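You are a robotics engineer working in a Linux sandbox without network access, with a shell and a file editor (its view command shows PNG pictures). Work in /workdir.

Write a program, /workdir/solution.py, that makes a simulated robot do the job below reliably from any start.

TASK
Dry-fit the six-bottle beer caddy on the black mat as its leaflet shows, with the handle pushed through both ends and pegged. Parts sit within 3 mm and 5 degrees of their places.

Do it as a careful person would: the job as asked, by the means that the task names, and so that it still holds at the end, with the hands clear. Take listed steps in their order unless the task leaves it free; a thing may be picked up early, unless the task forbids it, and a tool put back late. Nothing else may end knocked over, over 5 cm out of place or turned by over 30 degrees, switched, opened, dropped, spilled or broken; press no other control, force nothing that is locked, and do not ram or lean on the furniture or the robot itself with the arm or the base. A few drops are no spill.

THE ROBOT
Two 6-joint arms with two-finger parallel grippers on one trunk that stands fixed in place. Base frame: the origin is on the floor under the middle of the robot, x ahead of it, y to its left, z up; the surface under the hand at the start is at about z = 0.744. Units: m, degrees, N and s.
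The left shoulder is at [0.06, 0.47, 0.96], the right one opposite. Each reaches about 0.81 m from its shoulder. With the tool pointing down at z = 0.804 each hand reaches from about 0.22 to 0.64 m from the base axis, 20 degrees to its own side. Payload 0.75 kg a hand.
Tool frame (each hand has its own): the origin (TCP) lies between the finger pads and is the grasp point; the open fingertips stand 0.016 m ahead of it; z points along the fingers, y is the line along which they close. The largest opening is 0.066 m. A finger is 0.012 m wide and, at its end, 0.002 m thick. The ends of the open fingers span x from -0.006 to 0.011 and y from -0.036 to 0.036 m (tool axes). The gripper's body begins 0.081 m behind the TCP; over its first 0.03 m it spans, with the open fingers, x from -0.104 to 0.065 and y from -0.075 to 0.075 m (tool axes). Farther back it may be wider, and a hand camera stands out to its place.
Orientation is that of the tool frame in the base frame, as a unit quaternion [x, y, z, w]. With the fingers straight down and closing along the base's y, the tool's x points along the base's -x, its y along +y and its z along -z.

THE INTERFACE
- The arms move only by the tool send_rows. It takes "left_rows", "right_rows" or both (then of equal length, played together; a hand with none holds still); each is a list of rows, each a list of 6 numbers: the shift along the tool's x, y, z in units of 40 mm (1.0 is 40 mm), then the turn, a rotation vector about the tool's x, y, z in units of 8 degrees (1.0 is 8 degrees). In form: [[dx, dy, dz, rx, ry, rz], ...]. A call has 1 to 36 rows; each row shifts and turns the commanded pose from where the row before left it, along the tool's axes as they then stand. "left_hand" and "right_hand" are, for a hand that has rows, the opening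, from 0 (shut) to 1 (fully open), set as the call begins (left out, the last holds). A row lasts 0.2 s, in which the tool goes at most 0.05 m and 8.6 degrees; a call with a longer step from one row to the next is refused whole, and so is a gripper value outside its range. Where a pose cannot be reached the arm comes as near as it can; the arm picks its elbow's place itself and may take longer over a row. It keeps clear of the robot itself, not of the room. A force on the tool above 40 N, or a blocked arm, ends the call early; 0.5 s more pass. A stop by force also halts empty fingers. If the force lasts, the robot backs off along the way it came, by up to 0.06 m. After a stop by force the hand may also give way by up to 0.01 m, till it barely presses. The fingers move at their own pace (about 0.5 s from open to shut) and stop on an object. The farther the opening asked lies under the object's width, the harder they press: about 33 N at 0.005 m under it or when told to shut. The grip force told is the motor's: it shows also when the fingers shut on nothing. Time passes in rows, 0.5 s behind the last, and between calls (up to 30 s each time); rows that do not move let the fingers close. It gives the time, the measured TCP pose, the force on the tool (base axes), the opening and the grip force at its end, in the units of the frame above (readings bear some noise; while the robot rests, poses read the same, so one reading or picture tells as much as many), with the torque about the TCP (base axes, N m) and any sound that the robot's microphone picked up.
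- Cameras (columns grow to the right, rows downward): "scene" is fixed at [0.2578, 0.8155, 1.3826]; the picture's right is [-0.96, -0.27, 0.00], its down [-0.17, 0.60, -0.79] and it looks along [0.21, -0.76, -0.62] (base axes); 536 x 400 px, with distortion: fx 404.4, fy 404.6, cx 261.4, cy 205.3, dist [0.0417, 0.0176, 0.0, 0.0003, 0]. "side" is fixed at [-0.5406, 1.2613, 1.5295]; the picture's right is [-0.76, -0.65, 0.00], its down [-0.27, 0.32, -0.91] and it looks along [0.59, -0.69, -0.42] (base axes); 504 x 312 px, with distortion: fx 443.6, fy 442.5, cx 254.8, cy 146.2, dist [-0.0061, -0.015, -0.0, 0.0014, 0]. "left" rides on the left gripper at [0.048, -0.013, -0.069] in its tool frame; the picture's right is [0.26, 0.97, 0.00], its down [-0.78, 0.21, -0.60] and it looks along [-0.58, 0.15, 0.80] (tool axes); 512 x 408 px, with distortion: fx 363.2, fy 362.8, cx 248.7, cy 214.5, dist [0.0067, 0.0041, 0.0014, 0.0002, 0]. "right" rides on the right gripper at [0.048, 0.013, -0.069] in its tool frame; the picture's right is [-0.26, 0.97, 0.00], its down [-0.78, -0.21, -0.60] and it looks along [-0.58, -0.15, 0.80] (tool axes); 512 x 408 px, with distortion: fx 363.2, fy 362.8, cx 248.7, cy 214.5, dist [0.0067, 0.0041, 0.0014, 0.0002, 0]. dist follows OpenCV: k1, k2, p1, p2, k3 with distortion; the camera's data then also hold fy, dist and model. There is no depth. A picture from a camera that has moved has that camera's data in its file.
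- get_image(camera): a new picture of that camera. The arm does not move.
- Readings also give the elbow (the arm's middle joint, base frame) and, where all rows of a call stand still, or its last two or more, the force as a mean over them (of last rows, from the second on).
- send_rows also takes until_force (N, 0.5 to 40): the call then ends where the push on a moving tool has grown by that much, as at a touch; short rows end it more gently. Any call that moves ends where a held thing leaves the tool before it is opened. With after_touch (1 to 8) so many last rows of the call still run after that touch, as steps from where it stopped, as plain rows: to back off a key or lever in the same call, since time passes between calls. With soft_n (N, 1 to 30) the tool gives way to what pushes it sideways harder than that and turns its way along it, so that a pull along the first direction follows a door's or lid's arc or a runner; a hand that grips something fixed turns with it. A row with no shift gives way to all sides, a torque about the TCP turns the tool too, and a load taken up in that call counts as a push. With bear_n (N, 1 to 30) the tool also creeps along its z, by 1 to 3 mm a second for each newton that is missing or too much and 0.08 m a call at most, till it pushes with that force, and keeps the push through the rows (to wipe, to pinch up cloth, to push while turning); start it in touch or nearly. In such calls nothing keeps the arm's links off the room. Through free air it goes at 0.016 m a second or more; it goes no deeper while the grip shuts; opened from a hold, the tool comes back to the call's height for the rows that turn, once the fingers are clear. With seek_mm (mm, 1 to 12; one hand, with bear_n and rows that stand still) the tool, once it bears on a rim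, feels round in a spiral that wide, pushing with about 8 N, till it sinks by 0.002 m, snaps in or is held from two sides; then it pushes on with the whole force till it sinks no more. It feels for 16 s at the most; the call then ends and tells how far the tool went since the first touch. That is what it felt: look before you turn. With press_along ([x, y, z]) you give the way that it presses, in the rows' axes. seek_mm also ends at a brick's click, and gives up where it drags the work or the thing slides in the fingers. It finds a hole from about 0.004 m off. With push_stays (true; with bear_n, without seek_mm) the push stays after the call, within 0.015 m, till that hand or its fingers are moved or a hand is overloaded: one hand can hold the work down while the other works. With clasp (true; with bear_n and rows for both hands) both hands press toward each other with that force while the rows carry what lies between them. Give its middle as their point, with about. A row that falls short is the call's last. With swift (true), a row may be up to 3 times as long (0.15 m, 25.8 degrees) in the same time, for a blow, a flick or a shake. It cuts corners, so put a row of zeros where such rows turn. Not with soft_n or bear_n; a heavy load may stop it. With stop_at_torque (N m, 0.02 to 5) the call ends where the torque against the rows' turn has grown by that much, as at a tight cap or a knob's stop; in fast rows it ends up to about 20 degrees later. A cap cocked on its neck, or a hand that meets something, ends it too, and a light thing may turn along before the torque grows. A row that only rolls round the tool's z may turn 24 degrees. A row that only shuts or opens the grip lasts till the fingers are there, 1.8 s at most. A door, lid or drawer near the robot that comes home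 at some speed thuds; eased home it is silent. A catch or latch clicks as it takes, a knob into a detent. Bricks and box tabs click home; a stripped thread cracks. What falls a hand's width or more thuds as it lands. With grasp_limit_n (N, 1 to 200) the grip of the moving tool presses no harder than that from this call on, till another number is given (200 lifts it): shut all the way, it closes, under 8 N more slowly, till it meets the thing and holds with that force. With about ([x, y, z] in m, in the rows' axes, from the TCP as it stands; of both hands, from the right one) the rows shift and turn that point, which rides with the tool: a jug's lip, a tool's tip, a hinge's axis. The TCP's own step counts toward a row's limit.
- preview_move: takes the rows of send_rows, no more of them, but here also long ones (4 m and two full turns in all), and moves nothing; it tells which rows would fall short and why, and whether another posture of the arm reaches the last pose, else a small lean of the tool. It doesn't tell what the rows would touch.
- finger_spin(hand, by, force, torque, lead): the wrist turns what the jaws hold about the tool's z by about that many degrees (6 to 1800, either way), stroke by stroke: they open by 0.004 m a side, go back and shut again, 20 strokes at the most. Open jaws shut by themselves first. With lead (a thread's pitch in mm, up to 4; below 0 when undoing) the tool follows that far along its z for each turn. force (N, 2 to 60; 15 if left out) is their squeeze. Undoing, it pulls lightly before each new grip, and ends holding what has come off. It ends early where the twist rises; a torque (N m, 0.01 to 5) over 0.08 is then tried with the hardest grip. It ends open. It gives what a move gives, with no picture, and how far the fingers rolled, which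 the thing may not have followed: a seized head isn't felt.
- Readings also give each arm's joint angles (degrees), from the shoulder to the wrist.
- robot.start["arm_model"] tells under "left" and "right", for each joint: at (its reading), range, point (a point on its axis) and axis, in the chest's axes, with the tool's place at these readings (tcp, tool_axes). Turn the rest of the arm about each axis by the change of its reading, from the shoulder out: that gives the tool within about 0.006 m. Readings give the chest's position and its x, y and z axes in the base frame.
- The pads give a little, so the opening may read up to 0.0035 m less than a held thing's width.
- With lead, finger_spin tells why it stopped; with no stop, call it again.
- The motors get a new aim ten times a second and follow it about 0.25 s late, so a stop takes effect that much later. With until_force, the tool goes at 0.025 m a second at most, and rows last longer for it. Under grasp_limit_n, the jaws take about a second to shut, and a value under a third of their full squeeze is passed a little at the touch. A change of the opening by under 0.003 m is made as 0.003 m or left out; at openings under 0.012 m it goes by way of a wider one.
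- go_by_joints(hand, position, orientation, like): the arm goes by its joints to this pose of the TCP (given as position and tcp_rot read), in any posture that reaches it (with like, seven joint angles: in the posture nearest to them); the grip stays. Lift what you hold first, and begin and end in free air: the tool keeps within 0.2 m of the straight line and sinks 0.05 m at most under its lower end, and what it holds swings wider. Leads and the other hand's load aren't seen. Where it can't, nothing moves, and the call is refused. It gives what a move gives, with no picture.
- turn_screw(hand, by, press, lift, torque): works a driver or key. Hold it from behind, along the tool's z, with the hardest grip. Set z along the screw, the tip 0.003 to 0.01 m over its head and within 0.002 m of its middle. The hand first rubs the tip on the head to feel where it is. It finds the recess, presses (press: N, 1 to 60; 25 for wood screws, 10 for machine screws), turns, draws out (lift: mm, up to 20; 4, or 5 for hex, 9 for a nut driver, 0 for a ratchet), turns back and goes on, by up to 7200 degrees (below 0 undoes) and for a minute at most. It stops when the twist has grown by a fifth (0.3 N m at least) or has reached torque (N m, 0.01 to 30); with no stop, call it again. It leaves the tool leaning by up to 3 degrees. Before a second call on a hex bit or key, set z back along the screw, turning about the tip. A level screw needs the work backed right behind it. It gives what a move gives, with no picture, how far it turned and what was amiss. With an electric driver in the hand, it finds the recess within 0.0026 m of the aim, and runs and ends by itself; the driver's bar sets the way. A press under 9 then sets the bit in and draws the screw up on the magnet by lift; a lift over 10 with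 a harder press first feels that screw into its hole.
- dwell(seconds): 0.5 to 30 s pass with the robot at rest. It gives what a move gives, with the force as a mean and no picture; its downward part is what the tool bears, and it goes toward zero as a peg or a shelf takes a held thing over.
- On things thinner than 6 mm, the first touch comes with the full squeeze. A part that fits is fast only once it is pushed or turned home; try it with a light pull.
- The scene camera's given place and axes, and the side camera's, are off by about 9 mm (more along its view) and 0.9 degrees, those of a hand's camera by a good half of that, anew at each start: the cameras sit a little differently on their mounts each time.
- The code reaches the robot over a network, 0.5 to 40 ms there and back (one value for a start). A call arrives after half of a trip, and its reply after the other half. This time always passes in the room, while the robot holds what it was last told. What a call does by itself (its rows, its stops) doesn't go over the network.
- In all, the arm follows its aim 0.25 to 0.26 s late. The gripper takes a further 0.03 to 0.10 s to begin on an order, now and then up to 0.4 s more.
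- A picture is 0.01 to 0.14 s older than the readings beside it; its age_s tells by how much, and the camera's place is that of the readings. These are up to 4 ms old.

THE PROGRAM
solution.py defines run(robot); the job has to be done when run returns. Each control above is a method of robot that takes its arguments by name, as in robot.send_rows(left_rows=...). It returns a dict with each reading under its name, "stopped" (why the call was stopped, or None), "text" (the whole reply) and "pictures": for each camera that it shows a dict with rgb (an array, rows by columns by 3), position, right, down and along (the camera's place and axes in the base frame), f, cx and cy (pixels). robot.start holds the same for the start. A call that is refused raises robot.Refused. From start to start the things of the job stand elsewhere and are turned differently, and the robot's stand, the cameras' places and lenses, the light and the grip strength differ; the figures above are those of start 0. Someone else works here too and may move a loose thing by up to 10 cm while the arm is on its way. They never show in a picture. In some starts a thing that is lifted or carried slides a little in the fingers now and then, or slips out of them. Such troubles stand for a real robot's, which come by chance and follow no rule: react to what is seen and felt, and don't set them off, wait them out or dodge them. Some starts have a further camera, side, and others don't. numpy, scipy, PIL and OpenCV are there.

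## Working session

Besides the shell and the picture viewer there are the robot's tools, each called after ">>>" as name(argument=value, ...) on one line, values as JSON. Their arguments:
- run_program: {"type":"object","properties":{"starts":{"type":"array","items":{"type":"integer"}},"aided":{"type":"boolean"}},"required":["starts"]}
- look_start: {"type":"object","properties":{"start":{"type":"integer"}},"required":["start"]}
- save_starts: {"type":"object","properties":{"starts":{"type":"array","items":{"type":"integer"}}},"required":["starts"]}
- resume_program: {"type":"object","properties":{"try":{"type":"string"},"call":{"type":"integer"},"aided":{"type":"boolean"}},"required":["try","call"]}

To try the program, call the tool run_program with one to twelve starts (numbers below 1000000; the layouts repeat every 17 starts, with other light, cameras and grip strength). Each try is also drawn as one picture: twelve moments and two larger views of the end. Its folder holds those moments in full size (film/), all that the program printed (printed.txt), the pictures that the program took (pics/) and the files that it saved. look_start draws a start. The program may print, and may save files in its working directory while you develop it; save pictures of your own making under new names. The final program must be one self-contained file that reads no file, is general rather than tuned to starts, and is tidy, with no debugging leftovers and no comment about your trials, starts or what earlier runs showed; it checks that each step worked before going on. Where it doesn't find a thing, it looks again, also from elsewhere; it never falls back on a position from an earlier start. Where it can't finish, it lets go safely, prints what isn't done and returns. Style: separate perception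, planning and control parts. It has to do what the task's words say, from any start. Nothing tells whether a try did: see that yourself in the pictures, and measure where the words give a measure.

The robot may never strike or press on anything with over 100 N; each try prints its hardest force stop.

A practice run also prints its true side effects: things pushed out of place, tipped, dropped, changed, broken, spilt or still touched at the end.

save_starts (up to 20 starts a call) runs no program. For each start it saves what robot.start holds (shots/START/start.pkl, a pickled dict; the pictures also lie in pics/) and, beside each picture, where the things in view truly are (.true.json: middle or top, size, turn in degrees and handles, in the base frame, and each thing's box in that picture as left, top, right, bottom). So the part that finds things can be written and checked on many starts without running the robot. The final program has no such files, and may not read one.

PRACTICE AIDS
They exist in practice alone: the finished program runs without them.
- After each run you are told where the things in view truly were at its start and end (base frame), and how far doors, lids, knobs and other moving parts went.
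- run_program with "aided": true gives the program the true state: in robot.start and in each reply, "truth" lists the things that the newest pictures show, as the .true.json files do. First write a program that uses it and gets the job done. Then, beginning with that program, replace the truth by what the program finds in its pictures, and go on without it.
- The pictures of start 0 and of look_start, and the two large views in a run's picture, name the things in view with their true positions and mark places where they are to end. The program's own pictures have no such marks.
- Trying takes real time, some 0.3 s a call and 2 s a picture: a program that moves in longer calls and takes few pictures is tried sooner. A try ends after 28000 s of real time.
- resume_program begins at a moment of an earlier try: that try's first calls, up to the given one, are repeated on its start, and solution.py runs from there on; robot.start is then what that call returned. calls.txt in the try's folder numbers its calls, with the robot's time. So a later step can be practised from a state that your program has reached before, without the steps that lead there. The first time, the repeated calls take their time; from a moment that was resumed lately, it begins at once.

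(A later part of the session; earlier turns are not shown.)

```bash
cd /workdir; cat src/h_fit.py src/j_look.py
```

```text
# ---------------------------------------------------------------- planning: how each part goes in

def offset(point, place, turn=(0, 0, 0)):
    """A turn (degrees) about a point of a part, and then a shift (both mm)."""
    return moved(about(np.array(point) * MM, rot(np.array(turn) * DEG)), np.array(place) * MM)


class Stage:
    """One stroke of a fitting: the part's poses, as offsets from its seat, on the way into one support."""

    def __init__(self, mate, tolerance, path, slack, way=-EZ, play=4):
        """tolerance: of the first pose, or None where the joint guides; slack, play: how far (mm) the stroke may end short, aside."""
        self.mate, self.tolerance, self.path, self.way = mate, tolerance, path, way
        self.slack, self.play = slack * MM, play * MM


class Fitting:
    """One manner of putting a part into its place."""

    begun = False  # it begins with the part in a joint
    halfway = False  # it ends before the part is in its place
    leeway = np.inf  # how far the first support may stand from its own place
    care = 0.6  # how much a steady arm matters
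    ahead = 20 * MM  # how far the hand may aim ahead of the part
    squeeze = FULL_SQUEEZE

    def __init__(self, world, place, mates, entry, stages, cost=0.0, shun=np.zeros_like):
        """mates: (support, point of the joint in the seated part's axes); stages: a function of the wiggle (mm);
        shun: the cost of holding the part, as a function of where (mm) along it."""
        self.world, self.place, self.entry, self.stages, self.cost, self.shun = world, place, entry, stages, cost, shun
        self.mates = [(support, np.array(point) * MM) for support, point in mates]

    def sockets(self):
        """Where the joints are as the supports stand, in the axes of the place."""
        return np.array([local(self.world.floor.pose @ self.place, apply(support.pose @ inv(support.place) @ self.place, point))
                         for support, point in self.mates])

    def charge(self, grips):
        return self.cost + self.shun(grips[..., 0, 3] / MM)

    def span(self):
        return norm(np.diff(self.sockets(), axis=0)[0])

    def seat(self, mate=0):
        """The part's pose when it sits in its supports as these stand."""
        points, sockets = np.array([point for _, point in self.mates]), self.sockets()
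        turn = rot(np.cross(unit(points[-1] - points[0]), unit(sockets[-1] - sockets[0])))
        return self.world.floor.pose @ self.place @ frame(turn, sockets[mate] - turn @ points[mate])

    def outline(self):
        """The part's poses from the entry on, without the wiggles."""
        poses = [self.entry]
        for pose in (pose for stage in self.stages(0) for pose in (stage.path[0], stage.path[-1])):
            count = int(norm(gap(poses[-1], pose) / spread(35, 15)) + 0.9)
            poses += [blend(poses[-1], pose, (k + 1) / count) for k in range(count)]
        return self.seat() @ np.array([*poses[:-1], pose])

    def way_to(self, pose):
        """The outline from the entry to a pose that lies about on it, and how far off that is (1 is just tolerable)."""
        outline = self.outline()
        distances = [norm(gap(each, pose) / spread(30, 25)) for each in outline]
        return np.array([*outline[:max(np.argmin(distances), 1)], pose]), min(distances)


def rosette(radius, count):
    """Points (mm) whose joining lines criss-cross a disc near its middle, each with the share of the way."""
    angles = np.arange(count + 1) * 157 * DEG
    return np.c_[radius * np.cos(angles), radius * np.sin(angles), np.linspace(0, 1, count + 1)]


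def panel_fittings(world, place):
    """The panel is tilted, so that the far inner corner of its tenon dips into the mortise and is drawn against both walls."""
    tip, inward = (0, 0, -16), np.sign(place[0, 3])

    def stages(wiggle):
        feeling = [(0.7 * x - 2.5 + 2 * share, y, 18 - 7 * share) for x, y, share in rosette(wiggle + 2, 15)]
        strokes = [(-3.5, -2, 23), (-3.5, -2, 18), *feeling[1:], (0, 1.5, 6)]
        path = [offset(tip, (x, inward * y, z), (-4 * inward, 1.2, 0)) for x, y, z in strokes]
        return [Stage(0, spread((1.2, 1.2, 2), (1, 0.6, 0.35)), path, 7),
                Stage(0, None, [path[-1], offset(tip, (0, 0, 5)), offset(tip, (0, 0, -2))], 4)]

    return [Fitting(world, place, [(world.floor, tip)], offset(tip, (0, 0, 45)), stages)]


def long_divider_fittings(world, place):
    """It passes between the end panels askew, and may lean toward the robot until it stands in the groove."""
    foot = (0, 0, 0)

    def fitting(lean, skew_):
        def pose(across, up, turn=0):
            dip = 105 * abs(np.sin(turn * DEG)) * np.sin(lean * DEG)
            return offset(foot, (0, across, up + dip), (lean, 0, 0)) @ frame(rz(turn * DEG))

        def stages(wiggle):
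            path = [pose(0, 12, skew_ / 5), pose(0, 11), pose(0, 4.5), pose(wiggle, 3.5), pose(-wiggle, 2.5), pose(0, 0)]
            return [Stage(0, spread((0.6, 0.5, 2), (2, 0.4, 0.4)), path, 5)]

        return Fitting(world, place, [(world.floor, foot)], pose(0, 25, skew_), stages, lean / 10)

    return [fitting(lean, skew_) for lean in (0, 8, 14, 19, 24) for skew_ in (42, -42)]


def short_divider_fittings(world, place):
    """The notches pass each other until both bottoms meet. There it takes hold of the long divider and sets it upright.
    A push would only wedge it, so it is lowered gently; if it binds, it slides home as the fingers open."""
    crossing = (0, 0, 35)

    def stages(wiggle):
        first = [(0, 0, 75), (0, 0, 69), (wiggle / 2, 0, 68), (-wiggle / 2, 0, 67), (0, 0, 66), (0, 0, 62)]
        upright = np.diff(made.sockets(), axis=0)[0, 0] / MM
        feeling = [(x + upright * share ** 2 / 2, y, 35 - 5 * share) for x, y, share in rosette(0.9 * wiggle, 15)]
        second = [(0, 0, 39), *feeling, (0.7 * upright, 0, 29), (upright, 0, 25)]
        third = [(0, 0, 25), (0, 0, 25), (0, 0, -1)]
        first, second, third = ([offset(crossing, stroke) for stroke in strokes] for strokes in (first, second, third))
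        return [Stage(0, spread((0.8, 0.8, 2), 0.7), first, 4),
                Stage(0, spread((0.7, 0.7, 2), 0.8), second, 5, play=4 + abs(upright)), Stage(1, None, third, 30)]

    mates = [(world.fitted(LONG)[0], crossing), (world.floor, crossing)]
    made = Fitting(world, place, mates, offset(crossing, (0, 0, 100)), stages)
    made.ahead = 10 * MM
    return [made]


def panel_mates(world, place, end, height):
    """The joints with both end panels, the one at the given end first."""
    panels = sorted(world.fitted(PANEL), key=lambda panel: -end * panel.place[0, 3])
    return [(panel, (side * MORTISE, 0, height - place[2, 3] / MM)) for panel, side in zip(panels, (end, -end))]


def away_from(end):
    return lambda x: 0.5 * (end * x > 10)


def spanning(end, height, along, first, second):
    """The offset of a part between the panels whose two ends are each so much (mm) aside and above the height."""
    (aside, above), (yaw, pitch) = np.add(first, second) / 2, end * np.subtract(first, second) / (2 * MORTISE) / DEG
    return offset((0, 0, 0), (end * along, aside, height + above), (0, -pitch, yaw))


def slat_fittings(world, place):
    """One tenon is lowered beside its post and laid against it, and the shoulder leans that panel outward as far as the other
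    end needs room to do the same. The posts lead the tenons into the slots. Where the hand cannot follow, the slat slides down;
    where it is held by a tenon, that end stays so high that the fingers remain above the post."""
    lift, outward = 118 - place[2, 3] / MM, np.array([np.sign(place[1, 3]), 1])

    def fitting(end, drop, last=-23):
        def stages(wiggle):
            spare = made.span() / MM - 2 * MORTISE
            ahead, back, beside, against = 0.5 + wiggle - spare, -1 - spare, -2.5, 1 + wiggle
            clear = min(-5, ahead)
            strokes = [(clear, (beside, 5), (beside, 14)), (clear, (beside, -8), (beside, 7)), (clear, (against, -9), (beside, 7)),
                       (ahead, (against, -9), (beside, 6)), (ahead, (against, -9), (beside, -7)),
                       (ahead, (against, -9), (against, -8)), (back - 2.5, (against, -11), (against, -10)),
                       (back - 2.5, (against, -22), (against, last + 3)), (back, (wiggle / 2, -27), (wiggle / 2, last - wiggle))]
            path = [spanning(end, lift, along, outward * first, outward * second) for along, first, second in strokes]
            seated = shift(x=-end * spare / 2 * MM, z=(drop - 1) * MM)
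            lowering = [Stage(0, None, [path[-1], seated], 4)] if drop < lift - 26 else []
            return [Stage(0, spread((0.8, 1, 2), (1, 0.5, 0.35)), path, 7.5), *lowering]

        entry = spanning(end, lift, 0, (0, 25), (0, 30))
        made = Fitting(world, place, panel_mates(world, place, end, 100), entry, stages, drop / 15 + 0.6 * (last + 23), away_from(end))
        return made

    ways = [(drop,) for drop in range(0, int(lift) - 30, 22)] + [(lift - 26, last) for last in (-23, -19, -17, -15)]
    return [fitting(end, *way) for end in (1, -1) for way in ways]


def rail_fittings(world, place):
    def fitting(end):
        def stages(wiggle):
            first = [(0, 4, 17), (0, -1.5, 12), (wiggle, -2.5, 11), (-wiggle, -3.5, 10), (0, -5, 8), (0, -8, 5)]
            second = [(0, -8, 5), (0, -9, -1.5), (wiggle, -9, -2.5), (-wiggle, -9, -3.5), (0, -9, -5), (0, -9, -9)]
            first, second = ([spanning(end, 15, along, (0, a), (0, b)) for along, a, b in strokes] for strokes in (first, second))
            tolerance = spread((0.35, 0.8, 2), (1, 0.5, 0.25))
            return [Stage(0, tolerance, first, 5), Stage(1, tolerance, second, 5.5), Stage(1, None, [second[-1], shift(z=-MM)], 3.5)]

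        entry = spanning(end, 15, 0, (0, 25), (0, 35))
        return Fitting(world, place, panel_mates(world, place, end, 105), entry, stages, shun=away_from(end))

    return [fitting(end) for end in (1, -1)]


class Threading(Fitting):
    """The handle on its way through both panels, with one end ahead. Its poses are told by where (mm) that tip has reached."""

    SEATED, BALANCED = 147.3, 147.3 - MORTISE
    care = 1.2

    def __init__(self, world, place, end, reached, stages, shun):
        first, second = panel_mates(world, place, -end, 216.1)
        self.end, self.reached = end, reached
        super().__init__(world, place, [first, (world.floor, (0, 0, 0)), second], self.pose(reached), stages, shun=shun)

    def pose(self, reached, across=0, up=0):
        """Once it is well through the first hole, the tip moves aside by a swing about that."""
        end, along = self.end, self.end * (reached - self.SEATED)
        if reached < 0:
            return offset((0, 0, 0), (along, across, up + 0.75))
        return offset((-end * MORTISE - along, 0, 0), (along, 0, 0.75), end * np.array([0, -up, across]) / (reached + MORTISE) / DEG)

    def through(self, mate, face, wiggle):
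        """The tip feels for the hole in a panel's face, which leans away from it as far as it can, and goes through."""
        depth = np.clip(11 - self.end * (self.sockets()[mate] - self.mates[mate][1])[0] / MM, 6, 13)
        feeling = [self.pose(face + depth * share, across, up) for across, up, share in rosette(wiggle, 22)]
        path = [self.pose(face - 6), *feeling, self.pose(face + depth)]
        return [Stage(mate, spread((2.5, 0.35, 0.35), 0.6), path, depth - 3, self.end * EX), *self.onward(mate, (face + 6, face + 17), 6)]

    def onward(self, mate, stops, slack):
        return [Stage(mate, None, [self.pose(a), self.pose(b)], slack, self.end * EX, 9) for a, b in zip(stops, stops[1:])]


class FirstHole(Threading):
    """The handle is pushed through one panel until it balances there."""

    halfway = True

    def __init__(self, world, place, end):
        def stages(wiggle):
            return [*self.through(0, -118, wiggle), *self.onward(0, (-99, -70, -20), 9), *self.onward(0, (-20, self.BALANCED), 5)]

        super().__init__(world, place, end, -150, stages, lambda x: np.abs(x) / 100)


class SecondHole(Threading):
    """Held lightly near its tip, so that it does not bind, the handle is led through the other panel and set in the middle."""

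    begun, squeeze = True, 3

    def __init__(self, world, place, along):
        def stages(wiggle):
            centring = Stage(1, spread((0.8, 3, 3), 3), [self.pose(self.SEATED)] * 2, 2.5, end * EX, 6)
            return [*self.through(2, 106, wiggle), *self.onward(2, (125, 142), 6), centring] if self.reached < 122 else [centring]

        end = -1 if along > 0 else 1
        super().__init__(world, place, end, self.SEATED - abs(along), stages, lambda x: np.abs(end * x - 78) / 12)

    def charge(self, grips):
        """The hand's own camera should face the tip."""
        return super().charge(grips) + 0.5 * (1 + self.end * grips[..., 0, 0])


def threaded(world):
    """Whether the handle is well on its way through the panels."""
    return np.all(np.abs(world.misfit(*world.parts(HANDLE), *HANDLE.places)[0]) < spread((160, 25, 25), 15))


def handle_fittings(world, place):
    if threaded(world):
        return [SecondHole(world, place, world.misfit(*world.parts(HANDLE), place)[0][0] / MM)]
    return [FirstHole(world, place, end) for end in (1, -1)]


def peg_fittings(world, place):
    """The peg is tilted, so that the rim of its pin dips into the bore as it is drawn across the handle. Set upright, it
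    draws the handle to where its head clears the panel."""
    tip, panel = (0, 0, -26), min(world.fitted(PANEL), key=lambda each: norm(each.place[:3, 3] - place[:3, 3]))
    outward = np.sign(place[0, 3])

    def fitting(side, drop):
        def stages(wiggle):
            strokes = [(0, wiggle, 30, 15), (0, wiggle, 24.5, 15), (0, -1, 23.5, 15), (wiggle - 1, -1.5, 23, 15),
                       (1 - wiggle, -1.5, 22.5, 15), (0, -1, 22, 12), (0, 0, 21, 5), (0, 0, 18, 0)]
            path = [offset(tip, (along, side * across, up), (side * tilt, 0, 0)) for along, across, up, tilt in strokes]
            beside = [offset(tip, (outward, 0, up)) for up in (17, 10)]
            return [Stage(0, spread((0.3, 0.5, 1), (2, 1.5, 30)), path, 5), Stage(1, None, [path[-1], *beside], 3),
                    Stage(2, None, [beside[-1], shift(z=drop * MM)], 4)]

        mates = [(support, tip) for support in (world.fitted(HANDLE)[0], panel, world.floor)]
        made = Fitting(world, place, mates, offset(tip, (0, 0, 55), (side * 15, 0, 0)), stages, drop / 10)
        made.leeway, made.care = 4.5 * MM, 1.5
        return made

    return [fitting(side, drop) for side in (1, -1) for drop in (1, 6, 10)]


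# The leaflet's steps after the floor: a kind, its fittings, and which of its places are filled, the far ones first.
STEPS = [(PANEL, panel_fittings, (0, 1)), (LONG, long_divider_fittings, (0,)), (SHORT, short_divider_fittings, (0, 1)),
         (PALE, slat_fittings, (0, 1)), (RED, slat_fittings, (0, 1)), (PALE, slat_fittings, (2, 3)),
         (RAIL, rail_fittings, (0, 1)), (HANDLE, handle_fittings, (0,)), (PEG, peg_fittings, (0, 1))]


# ---------------------------------------------------------------- planning: where to look from

class Question:
    """How a frame stands against others. Each term is another frame, a pose, and the tolerance in its axes."""

    def __init__(self, world, frame_, *terms):
        self.world, self.frame, self.terms = world, frame_, terms
        self.point = terms[0][1][:3, 3]
        roots = [each.root for each in (frame_, *[term[0] for term in terms]) if isinstance(each, Body)]
        self.bodies = [body for body in world.present() if body.root in roots and norm(body.pose[:3, 3] - self.point) < 0.35]

    def doubt(self, cov=None):
        """What is open of the answer, as a share of the tolerance."""
        rows = np.vstack([self.frame.against(other, at) / tolerance[:, None] for other, at, tolerance in self.terms])
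        variances = np.sum(rows @ (self.world.belief.cov if cov is None else cov) * rows, 1)
        return np.sum(variances ** 2) ** 0.25


@contextmanager
def supposing(world, hand, q):
    """Lets the world be, for a while, as if the arm stood at these joint angles."""
    saved, read = world.belief.save(), hand.parent.read
    hand.move(hand.reading_for(q))
    try:
        yield
    finally:
        world.belief.restore(saved)
        hand.parent.read = read


@contextmanager
def doubting(world, part):
    """Lets the world be, for a while, as if a part were only roughly known."""
    saved, lost, part.lost = world.belief.save(), part.lost, False
    part.disturb(spread(4, 4))
    try:
        yield
    finally:
        world.belief.restore(saved)
        part.lost = lost


class Lookout:
    """Finds the posture from which a hand's camera tells the most."""

    def __init__(self, world, hand, used=()):
        """used: places of cameras whose lines of sight are to be avoided."""
        self.world, self.hand, self.camera, self.used = world, hand, world.cameras[hand.name], used
        self.rng = np.random.default_rng()

    def eyes(self, point, ranges, number=8000):
        """Camera poses all around a point that look at it."""
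        sights = unit(self.rng.normal(size=(number, 3)))
        sights[:, 2] = 0.1 - np.abs(sights[:, 2])
        along = unit(sights + self.rng.normal(0, 0.12, (number, 3)))
        right = unit(np.cross(along, self.rng.normal(size=(number, 3))))
        return frame(np.stack([right, np.cross(along, right), along], 2), point - sights * self.rng.uniform(*ranges, (number, 1)))

    def postures(self, space, eyes, point, count):
        """Free postures for some of the camera poses, rather those that are near the point and have it in plain sight."""
        q = self.hand.linkage.joints(eyes @ inv(self.camera.value))
        fresh = np.all([unit(eyes[:, :3, 3] - point) @ unit(place - point) < np.cos(28 * DEG) for place in self.used], 0)
        rows = np.flatnonzero((self.hand.linkage.leeway(q) > 4 * DEG) & fresh)[:1200]
        rows = rows[space.clearance(q[rows]) >= 0.8 * space.SAFE]
        screens = Boxes.join([Space.arm_of(self.world.other(self.hand), margin=0), *[body.boxes for body in self.world.present()]])
        places = eyes[rows, :3, 3]
        ends = point + 0.02 * unit(places - point)
        hidden = [screens.entry(place, end[None])[0] < 1 for place, end in zip(places[:300], ends)]
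        costs = (space.length(self.hand.q, q[rows]) * 0.5 + 4 * norm(places - point) + self.rng.exponential(0.4, len(rows)))[:300]
        return q[rows[np.argsort(costs + 0.7 * np.array(hidden))[:count]]]

    def promise(self, question):
        """The doubt that a picture from the present posture would leave."""
        sighting = Sighting(self.world, self.hand.name, self.world.pictures[self.hand.name])
        seen = sighting.stretches(question.bodies, spacing=24, margin=15)
        if len(seen) < 3:
            return question.doubt()
        return question.doubt(self.world.belief.narrowed(seen.rows, sighting.worth(seen, 0.7)))

    def best(self, space, question):
        """The best posture for a question, and the doubt that it leaves."""
        may_stay = space.clearance(self.hand.q) >= 0.6 * space.SAFE and not self.used
        found = [(np.log(self.promise(question)), self.hand.q)] if may_stay else []
        eyes = self.eyes(question.point, (0.13, 0.38))
        for count in (20, 12):
            for q in self.postures(space, eyes, question.point, count):
                effort = 0.1 + 0.15 * space.length(self.hand.q, q)
                with supposing(self.world, self.hand, q):
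                    found.append((np.log(self.promise(question)) + effort, q))
            if not found:
                raise NoWay("there is no place to look from")
            found.sort(key=lambda each: each[0])
            steps = self.rng.normal(size=(150, 6)) * spread(25, 8)
            eyes = self.hand.linkage.tool(found[0][1]) @ self.camera.value @ frame(Rotation.from_rotvec(steps[:, 3:]).as_matrix(), steps[:, :3])
        return found[0][1], np.exp(found[0][0])

    def widest(self, space, unseen):
        """The posture that shows the most of what has not been seen yet, and how much that is."""
        found = [(0, self.hand.q)]
        for point in self.rng.choice(unseen.points, 6, p=unseen.odds / unseen.odds.sum()):
            for q in self.postures(space, self.eyes(point, (0.25, 0.42), 1500), point, 5):
                shown = unseen.shown(self.world.pictures[self.hand.name], self.hand.linkage.tool(q) @ self.camera.value, self.hand, q)
                found.append((unseen.odds @ shown / (1 + 0.3 * space.length(self.hand.q, q)), q))
        return max(found, key=lambda each: each[0])


class Unseen:
    """The spots of the bench where a lost part may still be."""

    def __init__(self, world, last):
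        self.world = world
        x, y = grid(np.arange(-0.3, 0.17, 0.03), np.arange(-0.43, 0.6, 0.03))
        above = apply(world.bench.pose, np.c_[x, y, np.full(len(x), 0.4)])
        self.things = Boxes.join([TABLE.at(world.bench.pose), *[body.boxes for body in world.present()]])
        drops = np.array([min(self.things.entry(point, point[None] - 0.5 * EZ)[0], 0.8) for point in above])
        self.points = above - np.outer(0.5 * drops - 10 * MM, EZ)
        self.odds = 1 + 8 * np.exp(-0.5 * (norm((self.points - last)[:, :2]) / 0.1) ** 2)

    def shown(self, picture, eye, hand, q):
        """Which spots a hand's camera has in plain sight."""
        points = local(eye, self.points)
        screens = Boxes.join([self.things, *[FINGERS[side].boxes.at(hand.linkage.tool(q) @ shift(y=side * FULL_OPEN / 2)) for side in FINGERS]])
        near = picture.inside(picture.project(points), 15) & (points[:, 2] > 0.05) & (norm(points) < 0.55)
        near[near] = np.isinf(screens.entry(eye[:3, 3], self.points[near]))
        return near

    def strike(self, sighting):
        if sighting.name in HANDS:
            eye, hand = self.world.bench.pose @ sighting.eye, self.world.hands[sighting.name]
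            q = hand.linkage.joints(eye @ inv(sighting.camera.value))
            self.odds[self.shown(sighting.picture, eye, hand, q)] *= 0.15
```

```bash
cd /workdir; cat src/i_grip.py
```

```text
# ---------------------------------------------------------------- planning: grips and hand-overs

class Pinch:
    """Grips across one pair of a part's faces, as tool poses in the part's axes. Its twins give further ones."""

    def __init__(self, kind, axis, width, centres, cost=0.0):
        self.width, self.cost = width * MM, cost
        flips, angles = grid([0, np.pi], np.arange(0, 360, 7.5) * DEG)
        turns = np.roll(np.eye(3), axis - 1, 0) @ rz(flips) @ ry(angles)
        poses = frame(turns, np.array(centres)[:, None] * MM - turns @ PAD).reshape(-1, 4, 4)
        gripper = Linkage("left").hand(self.width + 2 * MM)
        palm = Linkage("left").palm.grown(8 * MM)
        self.poses = poses[Boxes.join([gripper, palm]).at(poses).clearance(kind.shape.boxes, MM) > 0]


def flat(xs, zs):
    return [(x, 0, z) for x in xs for z in zs]


def slat_pinches(kind):
    return [Pinch(kind, 1, 12, flat((0, 18, 55, 75, 97), (0,)) + flat((0, 18, 55, 75), (7,))),
            Pinch(kind, 1, 5.8, [(114, 0, 2), (118, 0, 13)], 0.3), Pinch(kind, 2, 26, flat((0, 50, 95), (0,)), 1)]


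PINCHES = {
    FLOOR: [Pinch(FLOOR, 0, 13.6, [(125.2, 0, -3)])],
    PANEL: [Pinch(PANEL, 1, 12, flat((0, 16, 32), (100, 130, 160)) + flat((55,), (60, 90))),
            Pinch(PANEL, 1, 12, flat((0, 14), (190,)), 0.2), Pinch(PANEL, 0, 55, flat((0,), (214,)), 2)],
    LONG: [Pinch(LONG, 1, 6, flat((0, 12, 23, 49, 62, 78, 95), (66, 50)))],
    SHORT: [Pinch(SHORT, 1, 6, flat((0, 20, 40, 57), (61, 48)))],
    PALE: slat_pinches(PALE), RED: slat_pinches(RED),
    RAIL: [Pinch(RAIL, 1, 32, flat((0, 40, 80, 105, 126.5), (0,))),
           Pinch(RAIL, 2, 11, [(x, y, 0) for x in (0, 50, 90, 125) for y in (0, 8)], 0.3)],
    HANDLE: [Pinch(HANDLE, 1, 18, flat((0, 35, 78, 108, 138), (0,))), Pinch(HANDLE, 2, 18, flat((0, 35, 78, 108, 140), (0,)))],
    PEG: [Pinch(PEG, 1, 15, flat((0,), (7, 13, 19))), Pinch(PEG, 1, 15, flat((0,), (3, 22)), 0.5),
          Pinch(PEG, 1, 8, flat((0,), (-13, -20)), 1.5), Pinch(PEG, 2, 51, flat((0, 2.5), (-0.5,)), 3)]}
SPARE = 8 * MM  # how much wider than the part the fingers open, at the least


class Hold:
    """One hand's grip on a part."""

    def __init__(self, hand, grip, width, cost=0.0, fitting=None):
        self.hand, self.grip, self.width, self.cost, self.fitting = hand, grip, width, cost, fitting
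        self.pose = None  # of the part when the hand takes it over from the other, or lays it down
        self.twin = None  # the turn of the part's axes that the fitting takes
        self.way = None  # the part's poses from where it is free to where the hand takes it


def width_across(kind, grip):
    """How wide the part is between the fingers of a grip."""
    pinches = PINCHES[kind]
    tips = (kind.twins @ grip @ frame(place=PAD))[:, None]
    apart = [np.min(norm((tips - pinch.poses @ frame(place=PAD))[..., :3, :] * [0, 0.05, 0, 1]).sum(-1)) for pinch in pinches]
    return pinches[int(np.argmin(apart))].width


def shortfall(value, enough):
    return np.where(value < 0, np.inf, np.clip(1 - value / enough, 0, 1) ** 2)


def strain(kind, poses, grips):
    """The cost of the twist that a part's weight puts on the fingers."""
    tools = poses @ grips
    lever = poses[..., :3, :3] @ kind.centre + poses[..., :3, 3] - tools[..., :3, 3] - tools[..., :3, :3] @ PAD
    torque = np.einsum("...ji,...j->...i", tools[..., :3, :3], np.cross(lever, -kind.weight * EZ))
    return np.sum((torque / [0.04, 0.08, 0.08]) ** 2, -1)


def unsteadiness(q):
    """The straighter the elbow, the less truly the arm follows small steps."""
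    return 1 / np.sin(np.maximum(q[..., 2] - 11 * DEG, 5 * DEG) / 2)


class Planner:
    """Chooses how a part gets from where it is into its place."""

    BACK = np.array([12, 30, 55, 85]) * MM
    WAYS = np.array([ry(angle * DEG) @ -EZ for angle in (0, 30, -30, 60, -60)])

    HAND_OVER, RELAY, DESPERATE = 3.0, 10.0, 18.0  # costs
    GRACE = 1.0 * MM  # by how much the boxes may overlap for a grip that is already taken

    def __init__(self, world, part):
        self.world, self.part, self.kind, self.fittings = world, part, part.kind, []
        self.rng = np.random.default_rng()
        self.expected = 0.0

    @property
    def begun(self):
        return any(fitting.begun for fitting in self.fittings)

    def space(self, hand, width, others=()):
        return Space(self.world, hand, width + SPARE, ignored=[self.part], others=list(others))

    @staticmethod
    def rate(space, tools, grace=0.0, care=0.0):
        """The cost of rows of tool poses that follow each other."""
        q, clear = space.reach(tools, 12 * MM)
        return (4 * shortfall(clear + grace, 12 * MM) + 3 * shortfall(space.linkage.leeway(q).min(-1), 12 * DEG)
                + care * unsteadiness(q).mean(-1))

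    def exits(self, space, tools, grips, grace=0.0):
        """For each tool pose the best straight way of the open fingers off the part, and its cost."""
        steps = frame(place=self.WAYS[:, None] * self.BACK[:, None])
        lines = tools[:, None, None] @ steps
        costs = self.rate(space, np.concatenate([np.broadcast_to(tools[:, None, None], lines[:, :, :1].shape), lines], 2), grace)
        free = space.gripper.at(grips[:, None] @ steps[:, -1]).clearance(self.kind.shape.boxes, 25 * MM)
        costs = 0.5 * costs + 2 * shortfall(free, 25 * MM) + 0.3 * (1 + self.WAYS[:, 2])
        best = np.argmin(costs, 1)
        return lines[np.arange(len(best)), best], costs[np.arange(len(best)), best]

    def options(self, hand, poses, fitting=None):
        """The cost of each twin of each grip, for a part that goes through the poses to where it rests."""
        out = []
        for pinch in PINCHES[self.kind]:
            space, grips = self.space(hand, pinch.width), self.kind.twins[:, None] @ pinch.poses
            costs = pinch.cost + strain(self.kind, poses[-1], grips) + (fitting.charge(grips) if fitting else 0)
            costs[space.linkage.leeway(space.linkage.joints(poses[-1] @ grips)) < 0] = np.inf
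            good = np.isfinite(costs)
            costs[good] += np.where(space.reach((poses[-1] @ grips[good])[:, None], MM)[1] > 0, 0, np.inf)
            good = np.isfinite(costs)
            costs[good] += self.rate(space, poses @ grips[good][:, None], care=fitting.care if fitting else 0)
            good = np.isfinite(costs) & (costs <= costs.min(0) + 0.3)
            costs[good] += self.exits(space, poses[-1] @ grips[good], grips[good])[1]
            out.append(np.where(good, costs, np.inf))
        return np.hstack(out)

    def lift(self):
        """The part's poses from where it is free of its neighbours down to where it rests."""
        poses = moved(self.part.pose, np.arange(0.025, 0.3, 0.015)[:, None] * EZ)
        others = Boxes.join([body.boxes for body in self.world.present() if body is not self.part])
        free = self.kind.shape.boxes.at(poses).clearance(others, 15 * MM) >= 15 * MM
        return np.array([*poses[np.argmax(free)::-2], self.part.pose])

    def holds(self, hand, costs, fitting=None):
        """The grips that have a finite cost, each with its best twin, by their number."""
        pinches = [(pinch, pose) for pinch in PINCHES[self.kind] for pose in pinch.poses]
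        twins = np.argmin(costs, 0)
        return {k: Hold(hand, self.kind.twins[twin] @ pinches[k][1], pinches[k][0].width, costs[twin, k], fitting)
                for k, twin in enumerate(twins) if np.isfinite(costs[twin, k])}

    def best_holds(self, hand, ways):
        """For each grip, the hold in the best of some ways, each of which is the part's poses and a fitting or None."""
        found = {}
        for poses, fitting in ways:
            for k, hold in self.holds(hand, self.options(hand, poses, fitting), fitting).items():
                if k not in found or hold.cost < found[k].cost:
                    found[k], hold.way = hold, poses
        return found

    def first_holds(self, hand):
        """The holds that can take the part up, or back out of a fitting in which it has stuck."""
        twins = [*self.kind.twins[:4], *(self.kind.twins @ ROLL if self.kind is HANDLE else [])]
        begun = [(fitting.way_to(self.part.pose @ twin), inv(twin)) for fitting in self.fittings for twin in twins]
        ways = [poses @ back for (poses, distance), back in begun if distance < 1]
        return self.best_holds(hand, [(poses, None) for poses in ways or [self.lift()]])

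    def last_holds(self, hand):
        return self.best_holds(hand, [(fitting.outline(), fitting) for fitting in self.fittings])

    def present_cost(self, fittings, twins, grace):
        """The least cost of fitting the part as it is held, and the fitting and the twin of the part that have it."""
        hand, grips = self.part.parent, twins @ inv(self.part.value)
        space, best = self.space(hand, width_across(self.kind, grips[0])), (np.inf, None, None)
        for fitting in fittings:
            poses = fitting.outline()
            costs = (fitting.charge(grips) + strain(self.kind, poses[-1], grips) + self.exits(space, poses[-1] @ grips, grips, grace)[1]
                     + self.rate(space, poses @ grips[:, None], grace, fitting.care))
            best = min(best, (costs.min(), fitting, twins[np.argmin(costs)]), key=lambda each: each[0])
        return best

    def present_hold(self, twins):
        grip = inv(self.part.value)
        hold = Hold(self.part.parent, grip, width_across(self.kind, grip))
        hold.cost, hold.fitting, hold.twin = self.present_cost(self.fittings, twins, self.GRACE)
        return hold

    def few(self, holds, count, scatter=1.5):
        """Some good holds, of differing sorts."""
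        return sorted(holds, key=lambda hold: hold.cost + self.rng.exponential(scatter))[:count]

    def pairs(self, givers, takers, rounds=20):
        """Pairs of holds that leave each other room, with their cost, the cheapest first."""
        found = []
        for scatter in 1.5 + 0.4 * np.arange(rounds):
            some = self.few(givers, 10, scatter)
            if len(found) >= 20 or not some:
                break
            hands = [giver.hand.linkage.closing(giver.width, SPARE).at(giver.grip) for giver in some]
            held = Boxes(np.array([each.poses for each in hands]), hands[0].halves)
            for taker in self.few(takers, 14, scatter):
                grips = self.kind.twins[self.rng.permutation(len(self.kind.twins))[:6]] @ taker.grip
                room = taker.hand.linkage.closing(taker.width, 2 * SPARE).at(grips[:, None]).clearance(held, 30 * MM)
                costs = taker.cost + 3 * shortfall(room - 4.5 * MM, 25 * MM)
                found += [(some[k].cost + costs[n, k], some[k], Hold(taker.hand, grips[n], taker.width, taker.cost, taker.fitting))
                          for n, k in np.argwhere(np.isfinite(costs))]
        return sorted(found, key=lambda pair: pair[0])

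    def meeting(self, giver, taker):
        """The cost and the part's pose for handing it from one hold to the other."""
        count = 1500
        turns = np.vstack([rz(self.rng.uniform(-np.pi, np.pi, count)) @ rx(self.rng.normal(0, 0.1, count)),
                           Rotation.random(count, self.rng).as_matrix()])
        middle = (giver.grip[:3, 3] + taker.grip[:3, 3]) / 2
        places = self.rng.uniform([0.3, -0.1, 0.93], [0.48, 0.1, 1.15], (len(turns), 3))
        poses = frame(turns, places - turns @ middle)
        ready = taker.grip @ shift(z=-self.BACK[-1])
        qs = [hold.hand.linkage.joints(poses @ grip) for hold, grip in ((giver, giver.grip), (taker, taker.grip), (taker, ready))]
        costs = (2 * shortfall(np.min([giver.hand.linkage.leeway(q) for q in qs], 0) - 4 * DEG, 25 * DEG)
                 + 0.5 * (strain(self.kind, poses, giver.grip) + strain(self.kind, poses, taker.grip))
                 + 0.05 * np.sum((qs[0] - giver.hand.q) ** 2, 1) + 0.05 * np.sum(qs[1][:, 3:] ** 2, 1))
        for k in np.argsort(costs)[:8]:
            if np.isfinite(costs[k]):
                arms = [Space.arm_of(hold.hand, q[k], hold.width + SPARE, 0) for hold, q in zip((giver, taker), qs)]
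                loaded = Space(self.world, giver.hand, load=(self.part, inv(giver.grip)), others=[taker.hand.linkage.links(qs[1][k])])
                taking = self.space(taker.hand, taker.width, [giver.hand.linkage.links(qs[0][k])])
                if min(loaded.clearance(qs[0][k], 0.04), taking.clearance(qs[1][k], 0.04)) >= 0.04:
                    ways = [self.exits(self.space(hold.hand, hold.width, [arm]), (poses[k] @ hold.grip)[None], hold.grip[None])[1][0]
                            for hold, arm in zip((giver, taker), arms[::-1])]
                    if np.isfinite(sum(ways)):
                        return costs[k] + sum(ways) / 2, poses[k]
        return np.inf, None

    def hand_over(self, pairs, tries=12):
        """The cheapest of the first pairs that can meet: its cost and its two holds."""
        best = (np.inf, [])
        for number, (cost, giver, taker) in enumerate(pairs[:8 * tries]):
            if cost + self.HAND_OVER > best[0] or (number >= tries and best[1]):
                break
            more, taker.pose = self.meeting(giver, taker)
            best = min(best, (cost + more + self.HAND_OVER, [giver, taker]), key=lambda plan: plan[0])
        return best

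    def plans_in_place(self):
        """For a part that is already in a joint: its present hold, or else those of the idle hands."""
        self.part.relabel(self.world.misfit(self.part, self.fittings[0].place)[1])
        if isinstance(self.part.parent, Hand):
            holds = [self.present_hold(np.eye(4)[None])]
        else:
            holds = [hold for hand in self.world.idle() for hold in self.last_holds(hand).values()]
        return [(hold.cost, [hold]) for hold in holds]

    def plans_afresh(self):
        hands = self.world.hands.values()
        if isinstance(self.part.parent, Hand):
            present = self.present_hold(self.kind.twins)
            plans = [(present.cost, [present])]
            if present.cost < self.expected + 3:
                return plans
            firsts = {hand: {-1: Hold(hand, present.grip, present.width)} if hand is present.hand else {} for hand in hands}
        else:
            firsts, plans = {hand: self.first_holds(hand) for hand in hands}, []
        lasts = {hand: self.last_holds(hand) for hand in hands}
        for hand in hands:
            plans += [(first.cost + lasts[hand][k].cost, [first]) for k, first in firsts[hand].items() if k in lasts[hand]]
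        for hand in hands:
            other = self.world.other(hand)
            least = sum(min((hold.cost for hold in holds.values()), default=np.inf) for holds in (firsts[hand], lasts[other]))
            if least + self.HAND_OVER < min((cost for cost, _ in plans), default=np.inf):
                plans.append(self.hand_over(self.pairs(firsts[hand].values(), lasts[other].values())))
        if not any(np.isfinite(cost) for cost, _ in plans):
            plans = [self.by_way_of(self.world.other(hand), firsts[hand], lasts[hand]) for hand in hands]
        if self.kind is PEG and min(cost for cost, _ in plans) > self.DESPERATE:
            plans += self.by_way_of_bench([hold for each in firsts.values() for hold in each.values()], lasts)
        self.expected = min((hold.cost for each in lasts.values() for hold in each.values()), default=0)
        return plans

    def plan(self, fittings):
        """The holds through which the part passes; the last one fits it. If it is held, the first is the present one."""
        self.fittings = fittings
        plans = self.plans_in_place() if self.begun else self.plans_afresh()
        cost, holds = min(plans, key=lambda plan: plan[0], default=(np.inf, []))
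        if not np.isfinite(cost):
            raise NoWay(f"no way was found to bring the {self.kind.name} into its place")
        return holds

    def resting_place(self, hold):
        """The cost and the pose for setting the part down: rather flat, clear of everything else, where both hands reach."""
        shape, count = self.kind.shape, 12000
        sides = np.array([rx(k * 90 * DEG) for k in range(4)] + [ry(90 * DEG), ry(-90 * DEG)])
        sides = frame(self.rng.choice((sides[:, None] @ self.kind.twins[:, :3, :3]).reshape(-1, 3, 3), count))
        low, high = (bound[..., 2] for bound in shape.boxes.at(sides).bounds())
        drops, middle = self.rng.choice([1, 5, 13, 23], count) * MM, local(self.world.bench.pose, np.array([0.38, 0, 0]))[:2]
        places = np.c_[np.clip(self.rng.normal(middle, (0.08, 0.2), (count, 2)), (-0.25, -0.4), (0.1, 0.5)), drops - low.min(1)]
        poses = self.world.bench.pose @ frame(rz(self.rng.integers(8, size=count) * 45 * DEG), places) @ sides
        space = Space(self.world, hold.hand, hold.width + SPARE, (self.part, inv(hold.grip)))
        lines = np.array([moved(poses, up * EZ) for up in (0.06, 0.03, 0)]).swapaxes(0, 1) @ hold.grip
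        hemmed = shape.boxes.grown(0.02).at(moved(poses, 0.02 * EZ)).clearance(space.obstacles, 0)
        floating = shape.boxes.at(poses).clearance(space.obstacles, 0.025)
        costs = drops + 5 * floating + high.max(1) - low.min(1) - hemmed + 0.1 * norm(places[:, :2] - middle)
        costs[space.reach(lines, MM)[1] <= 0] = np.inf
        return costs.min(), poses[np.argmin(costs)]

    def by_way_of(self, helper, firsts, lasts):
        """A plan in which one hand changes its grip while the helper holds the part."""
        costs = np.hstack([pinch.cost + strain(self.kind, np.eye(4), pinch.poses) for pinch in PINCHES[self.kind]])
        middles = self.few(self.holds(helper, costs[None]).values(), 60)
        onward = [(middle, self.hand_over(self.pairs([middle], lasts.values(), 1), 1)[0]) for middle in middles[:30] if lasts]
        takers = [Hold(helper, middle.grip, middle.width, cost) for middle, cost in onward if np.isfinite(cost)]
        return self.hand_over(self.pairs(firsts.values(), takers))

    def by_way_of_bench(self, firsts, lasts):
        """Plans in which the part is laid down where a hand can take it as the fitting needs."""
        plans = []
        for hold in map(copy, (self.few(firsts, 12) * 12)[:12]):
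            cost, hold.pose = self.resting_place(hold)
            way = moved(hold.pose, np.outer([0.04, 0], EZ))
            onward = [again.cost + lasts[hand][k].cost for hand in lasts if lasts[hand] and np.isfinite(cost)
                      for k, again in self.holds(hand, self.options(hand, way)).items() if k in lasts[hand]]
            plans.append((hold.cost + 100 * cost + self.RELAY + min(onward, default=np.inf), [hold]))
        return plans
```

```bash
cd /workdir; awk 'length>130 {print FILENAME":"FNR":"length": "$0}' src/*.py; echo; grep -n -i -E "(#|\"\"\").*(trial|start [0-9]|earlier run|layout|debug|todo|hack|tried|practice|truth)" solution.py; grep -n "print(" solution.py; grep -n -E "open\(|np\.load|imread|pickle|imwrite" solution.py
```

```text
src/bc_kit.py:31:140:                   boxes=Boxes.spanning((-inner, inner, -40.5, 40.5, -18, 0), (-132, 132, 40.5, 95, -18, 0), (-132, 132, -95, -40.5, -18, 0),
src/bc_kit.py:62:133:     shape = Shape([Prism("xyz", mirrored([(105.2, -6), (105.2, -2.9), (124, -2.9), (124, 2.9), (105.2, 2.9), (105.2, 6)]), -13, 13)],
src/bc_kit.py:111:144:               *[block(-101, 9, a, b, 4, 21.6) for a, b in ((-201.3, -183), (-261.3, -208.7), (-323, -268.7), (-386.8, -336.6), (-413, -400.2))],
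src/bc_kit.py:112:133:               *[block(-217 + t * 3.7, -217 + t * 15.3, -290.5 + s * 59.5, -290.5 + s * 80, 4, 28) for s in (1, -1) for t in (1, -1)]]
src/d_belief.py:237:131:         rows = np.vstack([adjoint(inv(tool)) @ self.linkage.screws(read) / spread(0.06, 0.035)[:, None], np.eye(6) / (0.03 * DEG)])
src/e_track.py:287:131:         eye, rings = self.camera.pose, np.array([np.c_[circle(0, 0, radius, 12), np.zeros(12)] for radius in (2.2 * MM, 6.8 * MM)])
src/e_track.py:302:138:         free = [part for part in self.evidence if part.kind and (part.place is None or part.kind in (PANEL, LONG, PEG) or part is recent)]
src/f_find.py:41:133:         screened = depth([screens, *[body.boxes for body in bodies if body.kind is HANDLE]])  # its rounded edges show anywhere on it
src/f_find.py:47:133:             cv2.polylines(unknown, np.round(np.stack([known.pixel - halves, known.pixel + halves], 1)).astype(np.int32), False, 0, 3)
src/f_find.py:63:132:         """For each pose of a solid: how much edge (pixels) speaks for it, less what speaks against it, and how much is in sight."""
src/f_find.py:85:147:         v, u = np.divmod(np.searchsorted(np.cumsum(weights, dtype=float), rng.random(count) * weights.sum(dtype=float) * 0.9999), weights.shape[1])
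src/f_find.py:92:134:         swing = rz(np.where(np.hypot(a, b) > 1e-12, np.arctan2(b, a) + either * rng.choice([-1, 1], count), rng.uniform(0, 7, count)))
src/g_space.py:124:132:                 aim = start + (goal - start) * rng.random() + rng.normal(0, min(0.25 + turn / 150, 1), 6) * [0.6, 0.6, 0.6, 1, 1, 1]
src/h_fit.py:14:134:         """tolerance: of the first pose, or None where the joint guides; slack, play: how far (mm) the stroke may end short, aside."""
src/h_fit.py:153:131:             strokes = [(clear, (beside, 5), (beside, 14)), (clear, (beside, -8), (beside, 7)), (clear, (against, -9), (beside, 7)),
src/h_fit.py:163:135:         made = Fitting(world, place, panel_mates(world, place, end, 100), entry, stages, drop / 15 + 0.6 * (last + 23), away_from(end))
src/h_fit.py:177:133:             return [Stage(0, tolerance, first, 5), Stage(1, tolerance, second, 5.5), Stage(1, None, [second[-1], shift(z=-MM)], 3.5)]
src/h_fit.py:201:133:         return offset((-end * MORTISE - along, 0, 0), (along, 0, 0.75), end * np.array([0, -up, across]) / (reached + MORTISE) / DEG)
src/h_fit.py:208:138:         return [Stage(mate, spread((2.5, 0.35, 0.35), 0.6), path, depth - 3, self.end * EX), *self.onward(mate, (face + 6, face + 17), 6)]
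src/i_grip.py:170:136:             costs = (fitting.charge(grips) + strain(self.kind, poses[-1], grips) + self.exits(space, poses[-1] @ grips, grips, grace)[1]
src/i_grip.py:198:131:                 found += [(some[k].cost + costs[n, k], some[k], Hold(taker.hand, grips[n], taker.width, taker.cost, taker.fitting))
src/i_grip.py:218:134:                 loaded = Space(self.world, giver.hand, load=(self.part, inv(giver.grip)), others=[taker.hand.linkage.links(qs[1][k])])
src/i_grip.py:221:133:                     ways = [self.exits(self.space(hold.hand, hold.width, [arm]), (poses[k] @ hold.grip)[None], hold.grip[None])[1][0]
src/j_look.py:67:131:         screens = Boxes.join([Space.arm_of(self.world.other(self.hand), margin=0), *[body.boxes for body in self.world.present()]])
src/j_look.py:96:144:             eyes = self.hand.linkage.tool(found[0][1]) @ self.camera.value @ frame(Rotation.from_rotvec(steps[:, 3:]).as_matrix(), steps[:, :3])
src/j_look.py:104:134:                 shown = unseen.shown(self.world.pictures[self.hand.name], self.hand.linkage.tool(q) @ self.camera.value, self.hand, q)
src/j_look.py:124:144:         screens = Boxes.join([self.things, *[FINGERS[side].boxes.at(hand.linkage.tool(q) @ shift(y=side * FULL_OPEN / 2)) for side in FINGERS]])
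src/k_drive.py:108:139:         self.lead.load = (part.kind.weight, apply(part.value, part.kind.centre)) if part and part.kind is not FLOOR else (0.0, np.zeros(3))
src/l_crew.py:102:131:         views = [(*Lookout(self.world, hand).widest(self.crew.space(hand, FULL_OPEN), unseen), hand) for hand in self.world.idle()]
src/m_work.py:95:135:         self.crew.go(hand, hand.linkage.joints(pose @ inv(self.part.value)), further=[each @ inv(self.part.value) for each in further])
src/m_work.py:228:133:             self.crew.drives[hand].settle(fitting.seat(stage.mate) @ stage.path[0] @ inv(self.part.value), at, stage.tolerance * 1.2)

1358:        """Takes the picture in. While it matches poorly, other ways to lay the edges are tried."""
3387:                print("Trouble:", trouble)
3521:        print("Not done: " + "; ".join(faults) if faults else "The caddy is assembled.")
3528:            print("Giving up:", trouble)
3538:        print("Nothing is done:", trouble)
```

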